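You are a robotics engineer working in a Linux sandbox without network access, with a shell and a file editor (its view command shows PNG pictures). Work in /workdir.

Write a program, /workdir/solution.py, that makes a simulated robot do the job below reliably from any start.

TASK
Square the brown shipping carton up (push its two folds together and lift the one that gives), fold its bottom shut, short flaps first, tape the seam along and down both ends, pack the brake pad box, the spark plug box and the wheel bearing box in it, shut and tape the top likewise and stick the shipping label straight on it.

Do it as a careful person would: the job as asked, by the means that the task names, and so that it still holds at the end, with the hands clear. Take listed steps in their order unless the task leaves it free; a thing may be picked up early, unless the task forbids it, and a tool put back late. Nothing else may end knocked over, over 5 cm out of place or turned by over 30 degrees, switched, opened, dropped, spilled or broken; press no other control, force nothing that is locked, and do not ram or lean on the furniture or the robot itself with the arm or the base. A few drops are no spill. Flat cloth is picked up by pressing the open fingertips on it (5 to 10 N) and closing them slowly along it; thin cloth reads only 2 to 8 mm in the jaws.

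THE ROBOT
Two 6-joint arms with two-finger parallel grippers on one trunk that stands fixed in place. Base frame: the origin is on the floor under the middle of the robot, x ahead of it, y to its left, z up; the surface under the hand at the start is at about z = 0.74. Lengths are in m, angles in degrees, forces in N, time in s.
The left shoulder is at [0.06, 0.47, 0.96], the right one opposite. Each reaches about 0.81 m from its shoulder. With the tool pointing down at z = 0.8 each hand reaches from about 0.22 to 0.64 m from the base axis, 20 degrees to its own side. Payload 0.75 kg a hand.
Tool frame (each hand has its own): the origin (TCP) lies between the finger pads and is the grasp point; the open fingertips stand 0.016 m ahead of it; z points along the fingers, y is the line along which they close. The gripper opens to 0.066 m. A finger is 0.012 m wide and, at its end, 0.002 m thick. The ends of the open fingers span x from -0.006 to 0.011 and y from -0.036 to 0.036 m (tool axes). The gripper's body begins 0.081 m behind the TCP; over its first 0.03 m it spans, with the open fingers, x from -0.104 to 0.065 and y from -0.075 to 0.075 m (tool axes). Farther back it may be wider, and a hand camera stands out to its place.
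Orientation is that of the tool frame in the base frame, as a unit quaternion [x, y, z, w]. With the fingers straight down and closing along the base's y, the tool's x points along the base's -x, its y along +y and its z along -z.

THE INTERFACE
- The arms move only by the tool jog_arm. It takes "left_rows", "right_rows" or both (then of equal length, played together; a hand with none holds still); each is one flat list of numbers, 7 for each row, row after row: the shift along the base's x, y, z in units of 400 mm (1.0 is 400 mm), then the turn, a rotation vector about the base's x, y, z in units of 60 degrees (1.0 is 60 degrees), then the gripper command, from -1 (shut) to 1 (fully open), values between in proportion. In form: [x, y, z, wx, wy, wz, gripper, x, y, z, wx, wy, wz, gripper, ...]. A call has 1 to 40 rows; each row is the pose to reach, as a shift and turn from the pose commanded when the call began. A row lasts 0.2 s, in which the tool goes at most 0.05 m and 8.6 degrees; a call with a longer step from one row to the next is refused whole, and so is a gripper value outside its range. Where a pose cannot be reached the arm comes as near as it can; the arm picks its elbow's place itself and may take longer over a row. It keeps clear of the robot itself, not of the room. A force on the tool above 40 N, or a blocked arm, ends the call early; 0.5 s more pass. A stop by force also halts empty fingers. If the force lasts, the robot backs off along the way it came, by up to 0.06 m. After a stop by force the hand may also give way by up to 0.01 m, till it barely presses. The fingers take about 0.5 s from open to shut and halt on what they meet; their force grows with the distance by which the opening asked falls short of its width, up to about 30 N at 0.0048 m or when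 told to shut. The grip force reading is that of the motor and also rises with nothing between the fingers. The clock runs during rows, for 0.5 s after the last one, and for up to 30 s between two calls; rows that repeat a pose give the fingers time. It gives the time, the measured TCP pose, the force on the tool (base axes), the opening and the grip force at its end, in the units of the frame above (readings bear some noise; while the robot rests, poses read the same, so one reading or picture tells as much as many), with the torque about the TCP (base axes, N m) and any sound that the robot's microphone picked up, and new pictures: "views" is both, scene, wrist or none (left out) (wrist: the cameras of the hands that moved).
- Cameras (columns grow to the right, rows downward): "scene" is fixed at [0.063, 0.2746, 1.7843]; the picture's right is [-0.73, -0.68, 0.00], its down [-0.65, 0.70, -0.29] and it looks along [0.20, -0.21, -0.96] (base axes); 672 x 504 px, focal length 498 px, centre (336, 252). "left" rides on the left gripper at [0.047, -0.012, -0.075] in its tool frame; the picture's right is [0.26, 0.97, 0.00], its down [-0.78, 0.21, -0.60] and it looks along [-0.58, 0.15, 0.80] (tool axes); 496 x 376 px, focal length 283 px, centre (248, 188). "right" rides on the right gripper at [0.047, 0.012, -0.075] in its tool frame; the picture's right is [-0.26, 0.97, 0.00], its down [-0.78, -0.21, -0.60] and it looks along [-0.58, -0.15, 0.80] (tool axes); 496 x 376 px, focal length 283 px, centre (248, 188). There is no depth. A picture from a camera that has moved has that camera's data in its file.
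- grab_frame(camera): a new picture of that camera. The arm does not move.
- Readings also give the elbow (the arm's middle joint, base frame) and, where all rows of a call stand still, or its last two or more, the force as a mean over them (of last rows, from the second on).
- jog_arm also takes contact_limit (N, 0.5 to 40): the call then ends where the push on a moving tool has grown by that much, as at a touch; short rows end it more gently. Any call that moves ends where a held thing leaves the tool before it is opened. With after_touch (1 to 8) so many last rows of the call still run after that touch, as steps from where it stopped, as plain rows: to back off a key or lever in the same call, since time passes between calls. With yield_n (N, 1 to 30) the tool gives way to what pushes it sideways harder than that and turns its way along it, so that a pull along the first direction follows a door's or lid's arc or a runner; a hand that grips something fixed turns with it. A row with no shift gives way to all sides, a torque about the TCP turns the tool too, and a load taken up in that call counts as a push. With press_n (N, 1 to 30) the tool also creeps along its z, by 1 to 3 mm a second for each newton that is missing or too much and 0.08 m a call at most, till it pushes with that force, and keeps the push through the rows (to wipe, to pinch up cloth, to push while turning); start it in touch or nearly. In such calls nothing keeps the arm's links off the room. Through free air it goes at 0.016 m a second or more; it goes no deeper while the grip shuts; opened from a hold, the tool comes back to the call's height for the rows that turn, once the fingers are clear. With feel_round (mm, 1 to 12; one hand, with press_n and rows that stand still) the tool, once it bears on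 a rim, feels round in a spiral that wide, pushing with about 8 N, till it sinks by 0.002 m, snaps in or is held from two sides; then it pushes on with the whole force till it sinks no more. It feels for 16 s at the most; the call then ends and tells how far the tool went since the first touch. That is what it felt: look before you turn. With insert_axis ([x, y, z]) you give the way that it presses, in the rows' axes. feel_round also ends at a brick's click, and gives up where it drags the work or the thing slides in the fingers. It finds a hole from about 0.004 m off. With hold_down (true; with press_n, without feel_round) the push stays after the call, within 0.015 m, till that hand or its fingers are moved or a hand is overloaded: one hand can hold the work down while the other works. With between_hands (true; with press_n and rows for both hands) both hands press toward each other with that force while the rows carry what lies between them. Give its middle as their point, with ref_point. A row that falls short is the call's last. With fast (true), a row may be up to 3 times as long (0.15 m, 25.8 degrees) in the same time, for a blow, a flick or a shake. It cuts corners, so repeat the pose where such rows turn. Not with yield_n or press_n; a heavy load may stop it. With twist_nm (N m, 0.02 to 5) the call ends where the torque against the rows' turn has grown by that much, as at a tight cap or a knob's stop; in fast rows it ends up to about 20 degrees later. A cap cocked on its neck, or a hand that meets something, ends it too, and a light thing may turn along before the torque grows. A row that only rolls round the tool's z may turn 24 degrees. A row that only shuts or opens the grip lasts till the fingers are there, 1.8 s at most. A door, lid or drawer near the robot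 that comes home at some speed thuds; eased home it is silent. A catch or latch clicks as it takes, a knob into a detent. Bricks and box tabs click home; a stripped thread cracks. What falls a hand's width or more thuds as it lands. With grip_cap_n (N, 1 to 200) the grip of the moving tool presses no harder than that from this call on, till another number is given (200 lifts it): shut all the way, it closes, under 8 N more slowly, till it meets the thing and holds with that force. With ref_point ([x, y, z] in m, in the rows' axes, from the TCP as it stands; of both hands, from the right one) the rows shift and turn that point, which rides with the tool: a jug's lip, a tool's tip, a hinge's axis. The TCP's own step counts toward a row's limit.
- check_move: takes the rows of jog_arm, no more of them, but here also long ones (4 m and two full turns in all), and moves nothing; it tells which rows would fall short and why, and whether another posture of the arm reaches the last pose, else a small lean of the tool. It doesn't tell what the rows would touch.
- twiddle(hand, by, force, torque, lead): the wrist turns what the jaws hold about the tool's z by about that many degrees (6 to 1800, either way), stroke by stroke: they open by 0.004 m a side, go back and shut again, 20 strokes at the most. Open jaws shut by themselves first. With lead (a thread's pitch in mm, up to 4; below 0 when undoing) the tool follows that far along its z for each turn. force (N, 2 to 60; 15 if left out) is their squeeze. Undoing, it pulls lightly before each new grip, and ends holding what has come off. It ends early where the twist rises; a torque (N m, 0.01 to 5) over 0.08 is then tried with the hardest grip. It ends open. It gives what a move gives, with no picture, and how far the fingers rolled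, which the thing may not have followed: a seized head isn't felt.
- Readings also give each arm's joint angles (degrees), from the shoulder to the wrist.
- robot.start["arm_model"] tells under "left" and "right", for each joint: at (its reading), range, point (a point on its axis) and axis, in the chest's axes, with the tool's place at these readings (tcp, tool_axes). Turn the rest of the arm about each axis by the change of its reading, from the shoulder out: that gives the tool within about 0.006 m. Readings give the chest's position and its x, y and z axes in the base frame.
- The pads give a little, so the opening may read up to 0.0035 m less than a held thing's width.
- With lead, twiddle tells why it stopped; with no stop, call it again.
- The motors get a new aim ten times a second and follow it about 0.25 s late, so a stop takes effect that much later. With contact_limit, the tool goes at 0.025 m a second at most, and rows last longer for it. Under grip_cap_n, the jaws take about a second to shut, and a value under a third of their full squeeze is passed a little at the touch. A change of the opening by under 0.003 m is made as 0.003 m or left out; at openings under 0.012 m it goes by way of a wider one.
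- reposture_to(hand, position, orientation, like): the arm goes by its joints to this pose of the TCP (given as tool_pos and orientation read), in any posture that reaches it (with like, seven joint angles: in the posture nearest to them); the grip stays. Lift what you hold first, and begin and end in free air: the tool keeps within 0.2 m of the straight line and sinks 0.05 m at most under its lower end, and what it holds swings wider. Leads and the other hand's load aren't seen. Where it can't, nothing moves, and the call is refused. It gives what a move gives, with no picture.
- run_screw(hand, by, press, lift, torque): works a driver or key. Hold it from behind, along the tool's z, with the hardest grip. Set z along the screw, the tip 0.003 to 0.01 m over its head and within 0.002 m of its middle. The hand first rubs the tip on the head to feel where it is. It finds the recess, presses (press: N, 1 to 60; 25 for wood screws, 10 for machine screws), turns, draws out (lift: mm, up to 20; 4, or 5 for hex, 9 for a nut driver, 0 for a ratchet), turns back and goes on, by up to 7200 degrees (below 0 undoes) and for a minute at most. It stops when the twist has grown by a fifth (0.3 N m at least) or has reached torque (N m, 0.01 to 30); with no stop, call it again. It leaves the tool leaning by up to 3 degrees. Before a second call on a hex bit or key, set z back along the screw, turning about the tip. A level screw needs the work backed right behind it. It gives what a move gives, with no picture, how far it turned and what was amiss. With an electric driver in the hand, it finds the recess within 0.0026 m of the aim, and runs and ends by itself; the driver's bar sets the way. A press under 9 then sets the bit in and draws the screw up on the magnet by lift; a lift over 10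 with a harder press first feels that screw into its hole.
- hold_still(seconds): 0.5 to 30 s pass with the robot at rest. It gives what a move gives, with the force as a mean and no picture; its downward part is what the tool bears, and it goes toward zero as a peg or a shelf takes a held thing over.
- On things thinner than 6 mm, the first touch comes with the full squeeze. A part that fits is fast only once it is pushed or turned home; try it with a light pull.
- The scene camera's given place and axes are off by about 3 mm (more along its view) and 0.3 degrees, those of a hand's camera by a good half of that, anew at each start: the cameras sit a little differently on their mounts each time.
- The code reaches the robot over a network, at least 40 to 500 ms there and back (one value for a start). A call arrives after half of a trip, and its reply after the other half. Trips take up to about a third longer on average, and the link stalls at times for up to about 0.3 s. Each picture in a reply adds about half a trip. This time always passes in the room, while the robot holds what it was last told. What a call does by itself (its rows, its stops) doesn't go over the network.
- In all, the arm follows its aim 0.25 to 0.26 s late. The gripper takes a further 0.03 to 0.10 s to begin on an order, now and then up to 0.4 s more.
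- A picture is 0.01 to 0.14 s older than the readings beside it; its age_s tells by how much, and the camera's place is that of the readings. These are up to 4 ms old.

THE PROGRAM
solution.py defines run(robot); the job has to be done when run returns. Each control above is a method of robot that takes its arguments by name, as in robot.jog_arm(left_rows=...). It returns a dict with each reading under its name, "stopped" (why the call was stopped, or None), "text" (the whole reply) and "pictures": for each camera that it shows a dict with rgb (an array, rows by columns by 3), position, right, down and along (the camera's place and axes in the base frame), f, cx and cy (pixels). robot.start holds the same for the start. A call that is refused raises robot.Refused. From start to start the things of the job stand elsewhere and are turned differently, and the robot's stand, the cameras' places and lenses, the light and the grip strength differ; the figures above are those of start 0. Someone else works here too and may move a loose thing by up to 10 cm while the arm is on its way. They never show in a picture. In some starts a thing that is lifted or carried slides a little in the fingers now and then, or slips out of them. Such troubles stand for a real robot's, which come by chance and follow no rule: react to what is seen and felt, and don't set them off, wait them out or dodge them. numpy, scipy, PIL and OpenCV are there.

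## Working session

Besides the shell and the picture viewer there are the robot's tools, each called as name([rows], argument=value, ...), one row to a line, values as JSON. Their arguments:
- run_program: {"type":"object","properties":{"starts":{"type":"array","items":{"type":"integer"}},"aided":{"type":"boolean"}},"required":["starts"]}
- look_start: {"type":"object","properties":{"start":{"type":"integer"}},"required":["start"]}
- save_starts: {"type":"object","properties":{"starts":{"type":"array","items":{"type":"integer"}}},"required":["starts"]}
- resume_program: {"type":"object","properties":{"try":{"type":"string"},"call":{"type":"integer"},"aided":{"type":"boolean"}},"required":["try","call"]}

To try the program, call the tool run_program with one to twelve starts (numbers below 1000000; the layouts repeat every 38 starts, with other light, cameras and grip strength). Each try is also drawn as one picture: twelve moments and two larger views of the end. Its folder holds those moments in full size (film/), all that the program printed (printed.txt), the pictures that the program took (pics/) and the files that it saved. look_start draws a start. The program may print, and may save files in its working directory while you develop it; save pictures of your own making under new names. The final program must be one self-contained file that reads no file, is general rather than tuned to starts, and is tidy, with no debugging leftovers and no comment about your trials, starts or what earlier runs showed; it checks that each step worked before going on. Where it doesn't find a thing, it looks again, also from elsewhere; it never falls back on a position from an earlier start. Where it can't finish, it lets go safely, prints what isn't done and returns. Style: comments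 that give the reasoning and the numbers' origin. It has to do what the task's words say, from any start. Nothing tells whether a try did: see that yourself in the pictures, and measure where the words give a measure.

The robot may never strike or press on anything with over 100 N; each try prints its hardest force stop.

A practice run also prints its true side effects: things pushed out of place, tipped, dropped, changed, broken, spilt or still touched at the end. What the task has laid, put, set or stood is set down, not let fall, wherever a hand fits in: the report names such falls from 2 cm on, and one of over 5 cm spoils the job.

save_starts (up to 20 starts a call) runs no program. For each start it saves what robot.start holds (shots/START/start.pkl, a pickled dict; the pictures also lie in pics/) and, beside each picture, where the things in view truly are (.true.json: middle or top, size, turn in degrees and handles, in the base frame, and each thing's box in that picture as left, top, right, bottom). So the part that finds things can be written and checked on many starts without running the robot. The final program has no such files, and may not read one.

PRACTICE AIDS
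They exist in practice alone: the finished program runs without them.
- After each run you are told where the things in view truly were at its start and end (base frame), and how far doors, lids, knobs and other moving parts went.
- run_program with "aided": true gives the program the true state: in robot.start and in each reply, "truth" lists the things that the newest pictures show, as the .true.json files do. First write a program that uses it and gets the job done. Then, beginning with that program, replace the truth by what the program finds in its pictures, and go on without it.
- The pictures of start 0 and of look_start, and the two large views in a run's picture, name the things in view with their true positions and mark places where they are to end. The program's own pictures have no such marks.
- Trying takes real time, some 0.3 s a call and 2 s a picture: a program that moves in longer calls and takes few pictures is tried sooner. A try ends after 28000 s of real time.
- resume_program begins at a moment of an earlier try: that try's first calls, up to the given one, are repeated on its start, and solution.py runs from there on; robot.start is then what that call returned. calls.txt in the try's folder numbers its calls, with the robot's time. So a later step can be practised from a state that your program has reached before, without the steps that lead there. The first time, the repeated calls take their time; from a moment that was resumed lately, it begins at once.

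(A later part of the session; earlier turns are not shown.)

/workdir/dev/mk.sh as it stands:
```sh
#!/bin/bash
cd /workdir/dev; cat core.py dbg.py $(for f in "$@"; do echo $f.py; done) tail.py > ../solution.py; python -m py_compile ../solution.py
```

```bash
cd /workdir && wc -l src/*.py && cat src/mk.sh
```

```text
   38 src/dbg.py
   48 src/dbg_eyes.py
  377 src/p1_arms.py
  105 src/p2_things.py
  317 src/p3_eyes.py
  697 src/p4_job.py
 1582 total
#!/bin/bash
# mk.sh main.py : debug build
cd /workdir/src; cat p1_arms.py dbg.py p2_things.py $(ls p3_*.py 2>/dev/null) p4_job.py dbg_eyes.py "$@" > ../solution.py; python -m py_compile ../solution.py
```

View /tmp/m.png

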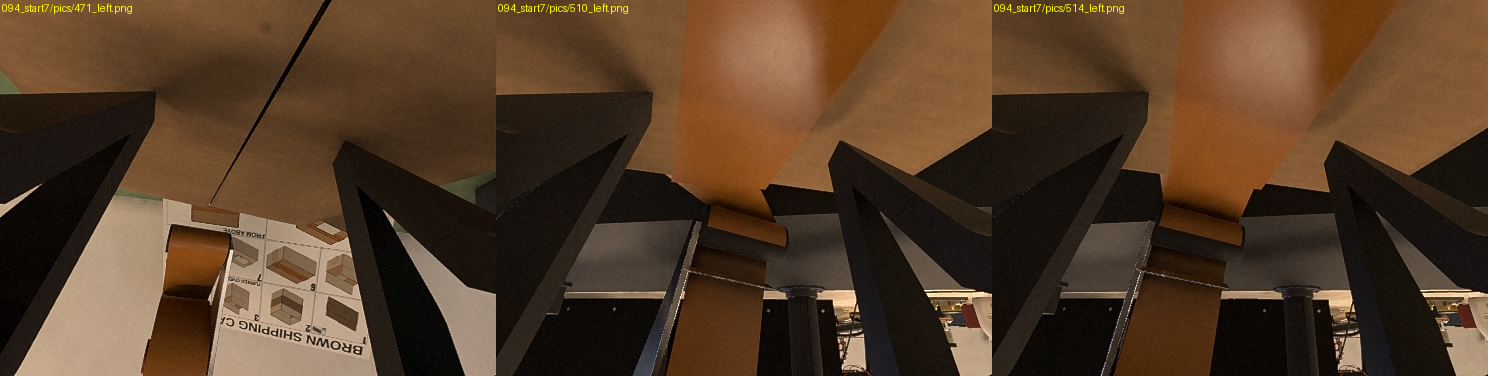

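```bash
cd /workdir && cat src/p4_job.py
```

```text
# ------------------------------------------------------------------ the job

GUN_SEAT = tilt(0, 44, 180)
OPEN_FLAPS, SHORT_SHUT, RESTING, SHUT = (0, 0), (94, 0), (94, 53), (94, 90)     # the short and long flaps' angles
# Opening the carton: the angle of its walls, the left hand's lean, and the newtons along it and down,
# which balance its creases (0.42 N m in all) and its weight.
OPENING = [(2, 22, 0, 0), (2, 22, 14, 0), (8, 24, 14, 1), (16, 27, 13, 1.5), (22, 30, 12, 2), (32, 39, 9, 1.5),
           (44, 48, 7, 1), (56, 45, 7, 1), (68, 36, 6, 1.5), (80, 30, 5, 3), (92, 31, 4, 8)]


class Job:
    def __init__(self, robot):
        self.rig = Rig(robot)
        self.left, self.right = self.arms = self.rig.arms
        self.things = {}        # where the loose things were last seen
        self.carton = self.corner = self.work = self.edge = self.gun_home = self.seat = None
        self.hinge = BOTTOM_UP

    def both(self, poses, steps, **options):
        """Move both hands through poses(*step), which gives a waypoint for each."""
        way = [poses(*step) for step in steps]
        self.rig.move({arm: [w[arm] for w in way] for arm in way[0]}, **{'touching': True, 'turn': 20, 'speed': 0.05, **options})

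    def rise(self, height, *arms):
        self.rig.move({arm: (np.r_[arm.aim[0][:2], max(arm.aim[0][2], height)], None, None, np.zeros(3))
                       for arm in arms or self.arms})

    def park(self, *arms):
        """From here the arms hide nothing on the table from the scene camera."""
        poses = {arm: (np.array([0.22, 0.58 * arm.side, 1.06]), tilt(35 * arm.side, 0), OPEN) for arm in arms or self.arms}
        away = {arm: pose for arm, pose in poses.items() if np.linalg.norm(arm.pos - pose[0]) > 0.03}
        if away:
            self.rig.travel(away)

    def obstacles(self, *but):
        return [block for name, spot in self.things.items() if name not in but for block in blocks(name, spot)]

    # -------------------------------------------------------------- looking

    def scene(self):
        """A picture of the table with the arms out of the way."""
        self.park()
        return View(self.rig.look())

    def survey(self):
        view = self.scene()
        self.edge = find_table_edge(view)
        # Here both arms reach every step of the work, and the carton does not tip over the table's edge.
        self.work = Spot((max(0.35, self.edge + 0.095), 0.005), -21)
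        for name in ('gun', 'label', *BOXES):
            self.locate(name, view)
        return view

    def locate(self, name, view=None):
        """Where a loose thing is now. What the scene camera can't see is sought with the hands'
        cameras, beginning where the likeliest match was."""
        spot, share = find_thing(view or self.scene(), name)
        self.report(name, spot, share)  # DEBUG
        outlooks = [np.array([x, y * side, 1.05]) for x, y in ((0.3, 0.25), (0.42, 0.25), (0.3, 0.42), (0.42, 0.42)) for side in (1, -1)]
        outlooks.sort(key=lambda place: np.linalg.norm(place + 0.05 * X - spot.centre))
        while share < 0.5:
            if not outlooks:
                raise Trouble(f'the {name} is not to be seen')
            arm = self.left if outlooks[0][1] > 0 else self.right
            self.park(*(a for a in self.arms if a is not arm))
            self.rig.travel({arm: (outlooks.pop(0), tilt(0, -10), OPEN)})
            spot, share = find_thing(View(self.rig.look(arm.name)), name)
            self.report(name, spot, share)  # DEBUG
        self.things[name] = spot
        return spot

    def look_closely(self, arm, colours, bodies, point):
        """Find a thing, given as its bodies where it is thought to be, with the camera of the hand that
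        is about to take it. That cancels the errors of the scene camera and of the arm's readings.
        Gives what to add to a point of the thing, and to its yaw, to get the hand's aim."""
        shift, turn, share = View(self.rig.look(arm.name)).fit_pose(colours, bodies, point, (0.03, 0.03, 0.006, 3, 3, 8))
        if share < 0.5:
            raise Trouble('it is not where it was seen')
        return arm.pos + (point + shift - arm.pos) @ turned(np.eye(3), turn) - point, turn[2]

    def find_carton(self, flaps, near=None, view=None):
        view = view or self.scene()
        spot, corner, share = find_standing(view, near or self.carton, self.hinge, flaps)
        keep(view, view.fitted)  # DEBUG
        self.report('carton', spot, share, corner)  # DEBUG
        if share < 0.55:
            raise Trouble('the carton does not stand as it should')
        self.carton, self.corner = spot, corner
        return spot

    # -------------------------------------------------------------- squaring

    def find_lying(self):
        spot, corner, share = find_lying(self.scene())
        self.report('lying', spot, share, corner)  # DEBUG
        if share < 0.5:
            raise Trouble('the carton is not to be seen on its side')
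        return spot, corner

    def square(self):
        self.survey()
        carton, corner = self.find_lying()
        for _ in range(2):
            goal = self.room_to_square(carton)
            if corner > 15 or goal is carton:
                break
            print('goal', goal)  # DEBUG
            self.slide_flat(carton, goal)
            carton, corner = self.find_lying()
        self.push_open(carton, corner)
        self.stand_up(*self.find_lying())

    def in_folds(self, carton, corner, lean, along=0, down=0, outside=0.0, raised=(0, 0)):
        """Poses with the outer fingertips in the grooves of the two folds, pushing toward each other.
        Once the rising wall meets the left hand's inner fingertip, that one takes over."""
        def rising(angle):
            return cos(angle) * carton.u + sin(angle) * Z

        # The left hand needs room to lean, so it shoves the carton to the right while that is still easy.
        low = carton(np.interp(corner, [20, 44], [0, np.clip(carton.centre[1] + 0.03, 0, 0.05)]) - HALF_LONG, 0, TABLE + 0.003)
        high = low + 2 * HALF_LONG * carton.u + 2 * HALF_WIDE * rising(corner)
        low = low + OPEN * (rising(max(lean, corner + 3.5)) - rising(lean))
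        poses = {}
        for arm, place, angle, up in zip(self.arms, (low, high), (lean, 18), raised):
            inward = arm.side * carton.u
            axes = tilt(azimuth(inward), angle, -90 * arm.side)
            poses[arm] = (*at(place - outside * inward + up * Z, axes, jaw(axes, -inward)), OPEN,
                          along * inward - down * (arm is self.right) * Z)
        return poses

    def room_to_square(self, carton):
        """The place near the flat carton's own at which the hands get at both folds."""
        @functools.cache
        def hands(y):
            """Their low points on the way, from the middle of a carton that lies so far to the left."""
            spot = Spot((0, y), 0)
            poses = [self.in_folds(spot, 2, 22, outside=0.02)] + [self.in_folds(spot, *step) for step in OPENING]
            points = np.vstack([hand_points(*pose) for both in poses for pose in both.values()]) - spot.centre
            return points[points[:, 2] < TABLE + 0.09]

        obstacles = self.obstacles()
        board = np.vstack([corners(np.linspace(-1, 1, 21), [-1, 1], [0]), corners([-1, 1], np.linspace(-1, 1, 15), [0])])
        board = board * [FLAT_SPAN, FLAT_DEPTH, 0] + [HALF_WIDE, 0, TABLE + 0.005]

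        def placed(spot, points):
            return spot.centre + points @ rot(Z, spot.yaw).T

        def cost(spot):
            edge = placed(spot, board)
            short = (max(0, 0.012 - clearance(placed(spot, hands(spot.centre[1])), obstacles))
                     + max(0, 0.010 - clearance(np.vstack([edge, placed(carton.toward(spot, 0.5), board)]), obstacles))
                     + max(0, edge[:, 0].max() - farthest) + max(0, self.edge - 0.02 - edge[:, 0].min()))
            awkward = max(0, 0.35 - spot.centre[0]) + max(0, abs(spot.centre[1] - 0.04) - 0.07)       # for the arms
            moved = np.linalg.norm(spot.centre - carton.centre) + 0.002 * abs(spot.yaw - carton.yaw)
            return short + 0.3 * awkward + 0.03 * moved + 0.003 * (moved > 0) + 0.0005 * max(0, abs(spot.yaw + 90) - 10)

        farthest = max(0.56, placed(carton, board)[:, 0].max())     # the leaflet's stand begins at 0.59
        self.cost = cost  # DEBUG
        return min([carton] + [Spot(carton.centre + [dx, dy, 0], yaw) for dx in np.arange(-5, 4) * 0.025
                               for dy in np.arange(-7, 8) * 0.012 for yaw in [carton.yaw, *range(-104, -75, 7)]], key=cost)

    def slide_flat(self, start, goal):
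        """The pads grip the board better than the table does, as long as the hands are upright."""
        def on_top(spot, height, newtons):
            return {arm: (*at(spot(HALF_WIDE - 0.12 * arm.side, 0, TABLE + height), tilt(spot.yaw + 90, 0)), OPEN, -newtons * Z)
                    for arm in self.arms}

        self.rig.travel(on_top(start, 0.12, 0))
        self.rig.place(on_top(start, 0.03, 0))
        self.both(on_top, [(start, 0.01, 0), (start, 0.01, 6)], speed=0.03)
        self.both(on_top, [(goal, 0.01, 6), (goal, 0.01, 0), (goal, 0.03, 0)], speed=0.04, turn=10)
        self.rise(TABLE + 0.15)

    def push_open(self, carton, corner):
        """Push the folds together while lifting the right one, and lean the carton on past square,
        for its creases spring back by about 44 degrees."""
        rig, left, right = self.rig, self.left, self.right

        def beside(outside, raised):
            return self.in_folds(carton, 2, 22, 0, 0, outside, raised)

        rig.travel(beside(0.02, (0.13, 0.13)))
        rig.place(beside(0.02, (0.015, 0.012)), speed=0.1)
        rig.move(beside(0.02, (-0.008, -0.016)), speed=0.02, touching=True)
        # Where the fingertips read when they are on the table tells their true height.
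        raised = [(arm.pos + arm.axes @ jaw(arm.axes, arm.side * Y))[2] - TABLE for arm in self.arms]
        print('table', np.round(raised, 4))  # DEBUG
        for outside in (0.016, 0.012, 0.008, 0.004):
            rig.move(beside(outside, raised), speed=0.02)

        def hold(*step):
            return self.in_folds(carton, *step, 0.002, raised)

        def lean_on(steps, speed):
            poses = [hold(corner, 0, *newtons)[right] for corner, *newtons in steps]
            rig.move({right: [right.within_reach(*pose, about=jaw(pose[1], carton.u)) for pose in poses]}, speed=speed, touching=True)

        for step in OPENING:
            self.both(hold, [step])
            if step[0] > 30: self.check(step[0])  # DEBUG
        # From here on the push down keeps the carton from sliding, and the left hand is in the way.
        rig.move({left: (left.aim[0] - 0.025 * carton.u, None, None, np.zeros(3))}, speed=0.04, touching=True)
        self.check('off')  # DEBUG
        rig.move({left: (left.aim[0] + 0.14 * Z - 0.075 * carton.u, None)})
        lean_on([(102, 3, 8), (112, 2, 8), (122, 1, 8), (135, 1, 8)], 0.05)
        self.check('deep')  # DEBUG
        rig.wait(20)
        lean_on([(122, 2, 6), (110, 2, 5), (98, 1, 4), (86, 1, 2), (76, 0, 0)], 0.08)
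        self.check('back')  # DEBUG
        self.rise(TABLE + 0.24)

    def stand_up(self, lying, corner):
        """A quarter turn between the hands sets the carton on its top flaps. Lying crosswise on the
        walls, the jaws also keep the open carton from shearing."""
        start, end = lying.moved(0.1 * cos(corner), -0.021, 90), Spot((self.work.centre[0] + 0.07, -0.025), 0)
        self.quarter_turn(HALF_LONG, (start, 0.14, 3), (end, 0.161, 3), (-45, 45), 90, OPEN)
        self.find_carton(OPEN_FLAPS, end.moved(-0.054, 0, -90))

    # -------------------------------------------------------------- flaps

    def fold_short_flaps(self):
        """Both at once, so that the pushes cancel. A level push would shear the carton, whose
        corners are softer than the flaps' creases, so the fold is begun from above: the sloping
        back of a finger slides down the flap's edge. A crease springs back by 44 degrees, so the
        flaps are held well below level, or the long flaps would jam on them."""
        carton, rig, hinge = self.find_carton(OPEN_FLAPS), self.rig, self.hinge

        def hands(angle, lean, back=0.0, newtons=4, gap=BOARD):
            """With back, the flap's edge lies that far up the finger; else the tip is on its face.
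            The hands' rails pass each other only if the jaws are open or the hands lean outward."""
            poses, opening = {}, OPEN * (angle < 55)
            for arm in self.arms:
                out = -arm.side * carton.u
                point, normal = on_flap(carton, out, hinge, angle, FLAP if back else 0.055, gap)
                # Slanted by 13 degrees, the lump on the hand's side passes inside the upright long flap.
                axes = rot(carton.u, 13) @ tilt(azimuth(-out), lean, -90 * arm.side)
                push = -newtons * (unit(out + Z) if back else normal)
                poses[arm] = (*at(point, axes, jaw(axes, -out, back, opening)), opening, push)
            return poses

        plough = [(0, -12, 0.010, 0), (5, -12, 0.014, 3), (15, -12, 0.020, 3), (25, -12, 0.025, 3), (36, -12, 0, 3)]
        press = [(55, 12), (72, 16), (90, 17), (106, 16), (122, 14), (138, 9), (153, 2)]
        start = hands(0, -12, 0.01, 0, 0.02)
        rig.travel({arm: [(start[arm][0] + 0.04 * Z, start[arm][1], OPEN)] + [hands(*s)[arm] for s in press] for arm in self.arms})
        rig.place(start, speed=0.08)
        self.both(hands, plough, speed=0.025)
        self.check('plough')  # DEBUG
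        self.both(hands, press[:1], turn=10)
        self.check('shut')  # DEBUG
        self.both(hands, press[1:] + [(*press[-1], 0, 7)])      # till the fingers' backs lie on the creases
        self.check('deep')  # DEBUG
        rig.wait(14)
        self.both(hands, [(*s, 0, 0) for s in press[-2:0:-1]], speed=0.08)
        self.rise(hinge + FLAP + 0.05)
        self.check('short done')  # DEBUG

    def fold_long_flaps(self):
        """Both at once with the shut fingertips, and held shut long enough for the creases to set.
        They spring back to about 50 degrees, from where one hand can press both down."""
        carton, rig, hinge = self.find_carton(SHORT_SHUT), self.rig, self.hinge
        extra = {arm: np.zeros(3) for arm in self.arms}

        def hands(angle, radius, share=1.0, gap=BOARD):
            poses = {}
            for arm in self.arms:
                out = arm.side * carton.v
                point, normal = on_flap(carton, out, hinge, angle, radius, gap)
                axes = tilt(azimuth(-out) + 40 * (arm is self.left), np.interp(angle, [55, 82], [45, 50]))
                edge = TIP - 0.006 * np.clip(5 * axes[:, 0] @ normal, -1, 1) * X
                moment = 0.4 * min(angle / 44, 1)       # N m, as a crease resists
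                poses[arm] = (*at(point, axes, edge), 0.0, share * (extra[arm] - moment / radius * normal))
< truncated lines 274-448 >
...         shift, turn, share = view.fit_pose(['tape', 'yellow', 'red'], [place + body @ upright.T for body in tape_bodies()],
                                               place, (0.008, 0.025, 0.015, 8, 2, 2))
            if share < 0.5:
                return np.inf
            pivot = self.seat.T @ rot(Y, turn @ carton.u) @ self.seat
            self.seat, right.contact = self.seat @ pivot.T, pivot @ right.contact
            off[:] = right.point() - place - shift
            return abs(shift @ carton.v)

        self.take_gun()
        rig.travel({right: [roller(0.125, 0.12, 0), roller(end, 0, 0), roller(0, 0, 9), roller(-end, -0.05, 63)]})
        rig.travel({left: astride(0.12)})
        rig.place({left: astride(0.055)}, speed=0.1)
        rig.move({left: [astride(0.035, 1), astride(0, 12), astride(0, 18)]}, speed=0.03, touching=True)
        sight()
        if not any(sight() < 0.008 for _ in range(3)):
            raise Trouble('the gun does not sit in the hand as it should')

        # The gun must never move back, or it tears the tape off; coming from below takes up the joints' slack.
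        rig.move({right: [roller(end + 0.035, 0.03, 0), roller(end + 0.035, -0.064, 0)]}, speed=0.1)
        rig.place({right: roller(end + 0.02, -0.048, 0)}, within=0.002, speed=0.05)
        for newtons, height in ((3, -0.047), (5, -0.045), (6.5, -0.043), (8, -0.04), (9, -0.036)):
            if 'rip' in roll((end, height, 0, -newtons), speed=0.02, wait=2):
                break
        else:
            roll((end + 0.035, height, 0), (end + 0.035, 0.04, 0))
            raise Trouble('the tape does not take hold')
        roll((end, 0.0, 0, -np.clip(newtons + 1, 6, 8)), (end, 0.012, 0, -3), (end - 0.005, 0.028, 3), (0.115, 0.028, 9))

        # At a rake of 9 degrees, the roller lies under the grip; at others, this load twists the handle in the jaws.
        off += 0.004 * carton.v
        roll((0.113, 0.008, 9, 0, 9), (0.085, 0.008, 9, -2, 9))
        feel(Z)
        roll((0.055, 0.008, 9, -2, 9))
        rig.move({left: [astride(0), astride(0.045)]}, speed=0.05)
        rig.move({left: [beside(0.045), beside(0.002)]}, speed=0.06)
        rig.move({left: beside(0, 16)}, touching=True)
        for along in (0.0, -0.05, -0.085):
            roll((along, 0.008, 9, -2, 9))
            feel(Z)
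        on_top = right.point()[2]
        for along in np.arange(-0.095, -0.15, -0.007):     # till it runs off the top, with its axis at -0.13
            roll((along, 0.007, 9, -1, 9))
            if right.point()[2] < on_top - 0.006:
                break
        feel(carton.u)
        off += (along + 0.13) * carton.u
        roll((-0.135, 0.014, 9), (-0.152, 0.014, 30), (-0.16, 0.014, 63))

        rig.move({left: [beside(0), beside(0.05)]}, speed=0.06)
        rig.travel({left: [behind(0.05), behind(0)]})
        rig.move({left: [behind(0.006), behind(0, 16)]}, speed=0.04, touching=True)
        for k in range(2):
            rig.place({right: roller(-0.16, 0.014, 63)}, within=0.002, speed=0.04)
            true = self.check_gun('back', top)  # DEBUG
            DATA.append((rig.look('left'), true, right.point(), carton.centre, carton.yaw, top))  # DEBUG
            off[:] = right.point() - carton(*true[:2], top + true[2])

        # The wall's push twists the gun in the jaws: the roller goes down by 20 mm and to the right by 15.
        # Where the tape stays silent, the roller has missed its track.
        loose = right.width
        for aside in (0.011, 0.024, -0.002):
            rig.place({right: roller(-0.155, -0.008, 63, across=aside)}, within=0.002, speed=0.04)
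            heard, along, height = [], -0.165, -0.008
            while 'snap' not in heard and along < -0.1 and height > (-0.035, -0.06, -0.042)[min(heard.count('rip'), 2)]:
                heard += roll((along, height, 63, 5.5, 0, aside - 0.2 * (height + 0.008)))
                twist, ahead = right.width - loose, -right.lag() @ carton.u
                along += np.clip(min(ahead, 7 * (0.0015 - twist)), -0.004, 0.008)
                height -= 0.009 * (ahead < 0.004 or twist > 0.001)
            if heard:
                break
            roll((along, height, 63, 0, 0, aside), (-0.155, height, 63, 0, 0, aside))
        off += (aside - 0.2 * (height + 0.008)) * carton.v + (along + end) * carton.u
        height += 0.009
        # Brought upright, the gun sets its blade on the tape, 25 mm behind the roller.
        for rake in (63, 54, 46, 38, 30):
            if 'snap' in heard:
                break
            heard += roll((-end, height, rake, 5))
        roll((-end, height, rake), (-end - 0.03, height, 35))
        roll((-end - 0.03, 0.04, 35), speed=0.06)
        rig.move({left: [behind(0), behind(0.08)]}, speed=0.06)
        self.park(left)
        rig.move({right: roller(-end, 0.08, 20)})
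        self.return_gun()
        self.check_tape()

    def check_tape(self):
        view, top = self.scene(), self.hinge + BOARD
        carton, wall = self.find_carton(SHUT, view=view), -HALF_LONG - BOARD
        self.show_tape(view)  # DEBUG
        if taped(view, carton(-0.11, 0, top), carton(0.11, 0, top), carton.v) < 0.9:
            raise Trouble('the tape does not cover the seam')
        if taped(view, carton(wall, 0, top - 0.005), carton(wall, 0, top - 0.05), carton.v) < 0.5:
            raise Trouble('the tape does not reach down the near end')

    # -------------------------------------------------------------- packing

    def grasp_for(self, name, box):
        """The hand, the yaw and the shift along the box with which most room is left round the hand."""
        length, width, _ = BOXES[name]
        arm = self.left if box.centre[1] > 0 else self.right
        obstacles = self.obstacles(name) + [PLATFORM, Block(self.carton, 2 * HALF_LONG + 0.01, 2 * HALF_WIDE + 0.01, UPRIGHT + FLAP)]
        choices = []
        for turn in range(0, 360, 90 if length == width else 180):
            for shift in (0, -0.012, 0.012):
                spot = box.moved(0, 0, turn).moved(shift)
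                poses = [(spot(0, 0, TABLE + height), tilt(spot.yaw, 0), min(width + 0.016, OPEN)) for height in (0.024, 0.05, 0.08, 0.14)]
                room = clearance(np.vstack([hand_points(*pose) for pose in poses]), obstacles)
                twist = abs(wrap(spot.yaw - azimuth(box.centre - arm.shoulder)))
                choices.append((min(room, 0.012) - 0.2 * abs(shift) - twist * 1e-5 - (twist > 160), room, spot, shift))
        return (arm, *max(choices, key=lambda c: c[0])[1:])

    def slide_box(self, name, box):
        """Draw a box that stands too near something out into the open, with the fingertips on its top."""
        rig, arm = self.rig, self.grasp_for(name, box)[0]
        length, width, height = BOXES[name]
        obstacles = self.obstacles(name) + [PLATFORM, Block(self.carton, 2 * HALF_LONG + 0.01, 2 * HALF_WIDE + 0.01, UPRIGHT + FLAP)]

        def on_top(spot, above=0.0, newtons=0):
            return (*at(spot(0, 0, TABLE + height + above), tilt(spot.yaw, 0)), 0.0, -newtons * Z)

        def room(spot):
            return min(clearance(hand_points(*on_top(spot)), obstacles), 0.015) - 1e-5 * abs(wrap(spot.yaw - azimuth(box.centre - arm.shoulder)))

        def merit(shift):
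            path = np.vstack([cuboid(Spot(box.centre + f * shift, box.yaw), length, width, TABLE + 0.01, TABLE + 0.02) for f in (0.3, 0.6, 1)])
            return (min(self.grasp_for(name, Spot(box.centre + shift, box.yaw))[1], 0.02) + min(clearance(path, obstacles), 0.005)
                    + min(path[:, 0].min() - self.edge, 0) - 0.05 * np.linalg.norm(shift))

        press = max((box.moved(along, 0, turn) for along in (0, -0.2 * length, 0.2 * length) for turn in range(0, 360, 45)), key=room)
        shift = max((distance * heading(a) for distance in (0.025, 0.05) for a in range(0, 360, 30)), key=merit)
        goal = Spot(press.centre + shift, press.yaw)
        print('slide box', box, press, np.round(shift, 3), room(press), merit(shift))  # DEBUG
        rig.travel({arm: on_top(press, 0.2)})
        rig.place({arm: on_top(press, 0.02)})
        rig.move({arm: [on_top(press), on_top(press, 0, 4), on_top(goal, 0, 4), on_top(goal), on_top(goal, 0.02)]}, speed=0.03, touching=True)
        self.rise(1.0, arm)

    def pack(self, name, side, floor):
        """The hand's rail (0.15 m) only just fits across the carton (0.17 m). Leaning the hand
        sideways puts the box down beside the middle, so that there is room for two rows."""
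        rig, (length, width, height) = self.rig, BOXES[name]
        carton = self.find_carton(OPEN_FLAPS)
        for slides_left in (2, 1, 0):
            box = self.locate(name)
            arm, room, spot, along = self.grasp_for(name, box)
            print('grasp', arm.name, round(room, 3), spot, along)  # DEBUG
            if room > 0.004 or not slides_left:
                break
            self.slide_box(name, box)
        grip, axes, opening = spot(0, 0, TABLE + 0.024), tilt(spot.yaw, 0), min(width + 0.016, OPEN)
        rig.travel({arm: [(grip + 0.22 * Z, axes, OPEN), (grip, axes)]})
        rig.place({arm: (grip + 0.075 * Z, axes)})
        shift, turn = self.look_closely(arm, [BOX_COLOURS[name], 'white'], [cuboid(box, length, width, TABLE, TABLE + height)], grip)
        grip, axes = grip + shift, rot(Z, turn) @ axes
        rig.place({arm: (grip + 0.035 * Z, axes, opening)}, speed=0.08)
        rig.place({arm: (grip, axes)}, speed=0.05)
        rig.grip(arm, 0, 12)
        print(name, arm.width)  # DEBUG
        if abs(arm.width - width) > 0.005:
            raise Trouble('the hand missed the box')
        arm.holding = name
        rig.move({arm: (grip + 0.22 * Z, axes)})
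        axes = rot(carton.u, side * 20) @ tilt(carton.yaw, 0)
        low = floor + 0.024 * cos(20) + width / 2 * sin(20)

        def inside(across, height):
            return carton(along - 0.003, side * across, height), axes

        rig.travel({arm: [inside(0.022, 0.985), inside(0.032, low)]})
        rig.place({arm: inside(0.022, 0.97)})
        for step in ((0.022, 0.9), (0.032, 0.86), (0.032, low - 0.005)):
            rig.move({arm: inside(*step)}, speed=0.05, touching=True)
            show(arm)  # DEBUG
        self.check('down', arm.name, name)  # DEBUG
        arm.holding = None
        rig.grip(arm, OPEN)
        rig.move({arm: [inside(0.024, low + 0.025), inside(0.028, 0.86), inside(0.022, 0.9), inside(0.022, 0.985)]}, speed=0.08)
        self.check('packed', arm.name, 'box')  # DEBUG
        del self.things[name]

    # -------------------------------------------------------------- the label

    def stick_label(self):
        """Pinch the end that stands out over the feeder, lay the other end on a long flap, and hold
        it there with the right hand while the left one comes off the glue. Then wipe it down."""
        rig, left, right, top, shelf = self.rig, self.left, self.right, UPRIGHT + BOARD, TABLE + FEEDER[2]
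        carton, label = self.find_carton(SHUT), self.locate('label')
        shift, turn = np.zeros(3), 0.0

        def hold(spot, along, height, opening=None):
            """The hand comes from 45 degrees aside, where its rail passes the carton's edge."""
            return (*at(spot(along, 0, height) + shift, tilt(spot.yaw + turn, 65, 90) @ rot(Y, 45)), opening)

        rig.travel({left: [hold(label, -0.1, shelf + 0.2, OPEN), hold(label, -0.046, shelf)]})
        rig.place({left: hold(label, -0.1, shelf + 0.025)}, speed=0.1)
        shift, turn = self.look_closely(left, ['white'], [cuboid(label, *LABEL, shelf, shelf)], label(-0.046, 0, shelf))
        rig.place({left: hold(label, -0.085, shelf, 0.03)}, speed=0.08)
        rig.place({left: hold(label, -0.046, shelf)}, speed=0.04)
        rig.grip(left, 0)
        rig.move({left: [hold(label, -0.04, shelf + 0.03), hold(label, -0.02, shelf + 0.08), hold(label, -0.02, shelf + 0.15)]},
                 speed=0.05, touching=True)
        self.check('lifted', 'scene', 'label')  # DEBUG
        goal = carton.moved(0, 0.043)
        rig.travel({left: hold(goal, -0.017, top + 0.12)})
        rig.place({left: hold(goal, -0.017, top + 0.095)})
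        self.check('hover', 'scene', 'ship')  # DEBUG
        # The label hangs at 45 degrees; its far end stays put while the hand sinks round it.
        rig.move({left: [hold(goal, -0.017, top + 0.07), hold(goal, -0.03, top + 0.052), hold(goal, -0.032, top + 0.049)]},
                 speed=0.03, touching=True)

        def dab(across, height, newtons=0):
            return (*at(goal(0.04, across, top + height), tilt(carton.yaw + 120, 20 - 220 * across)), 0.0, -newtons * Z)

        def wipe(along, opening, height=0.0, newtons=0):
            return (*at(goal(along, 0, top + height), tilt(carton.yaw, 35), TIP + 0.004 * X), opening, -newtons * Z)

        rig.travel({right: dab(0, 0.09)})
        rig.move({right: [dab(0, 0.012), dab(0, 0, 4)]}, speed=0.04, touching=True)
        self.check('dab', 'scene', 'ship')  # DEBUG
        rig.grip(left, 0.014)
        rig.move({left: [hold(goal, -0.075, top + 0.048), hold(goal, -0.10, top + 0.09)]}, speed=0.03, touching=True)
        rig.move({right: [dab(0, 0), dab(0, 0.025), dab(-0.1, 0.025), dab(-0.1, 0.008), dab(-0.1, 0, 10)]}, speed=0.05, touching=True)
        rig.travel({left: wipe(0.03, 0.016, 0.07)})
        for opening in (0.016, 0.05):
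            rig.move({left: [wipe(0.03, opening, 0.03)]})
            rig.move({left: [wipe(0.045, opening, 0.01), wipe(0.045, opening, 0, 3), wipe(-0.055, opening, 0, 3), wipe(-0.055, opening),
                             wipe(-0.055, opening, 0.03)]}, speed=0.04, touching=True)
            self.check('wiped', 'scene', 'ship')  # DEBUG
        rig.move({right: [dab(-0.1, 0), dab(-0.1, 0.03)]}, speed=0.05)
        self.rise(top + 0.12)
        self.park()
        self.check('end', 'scene', 'ship')  # DEBUG

    def steps(self):
        return [('square the carton up', self.square),
                ('turn it', self.bring_to_work),
                ("fold the bottom's short flaps", self.fold_short_flaps),
                ("fold the bottom's long flaps", self.fold_long_flaps),
                ('tape the bottom', self.tape_seam),
                ('turn the carton over', self.turn_over),
                ('set it straight', self.bring_to_work),
                ('pack the brake pad box', lambda: self.pack('brake pad box', -1, FLOOR)),
                ('pack the spark plug box', lambda: self.pack('spark plug box', 1, FLOOR)),
                ('pack the wheel bearing box', lambda: self.pack('wheel bearing box', 1, FLOOR + BOXES['spark plug box'][2])),
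                ("fold the top's short flaps", self.fold_short_flaps),
                ("fold the top's long flaps", self.fold_long_flaps),
                ('tape the top', self.tape_seam),
                ('stick the label on', self.stick_label)]
```

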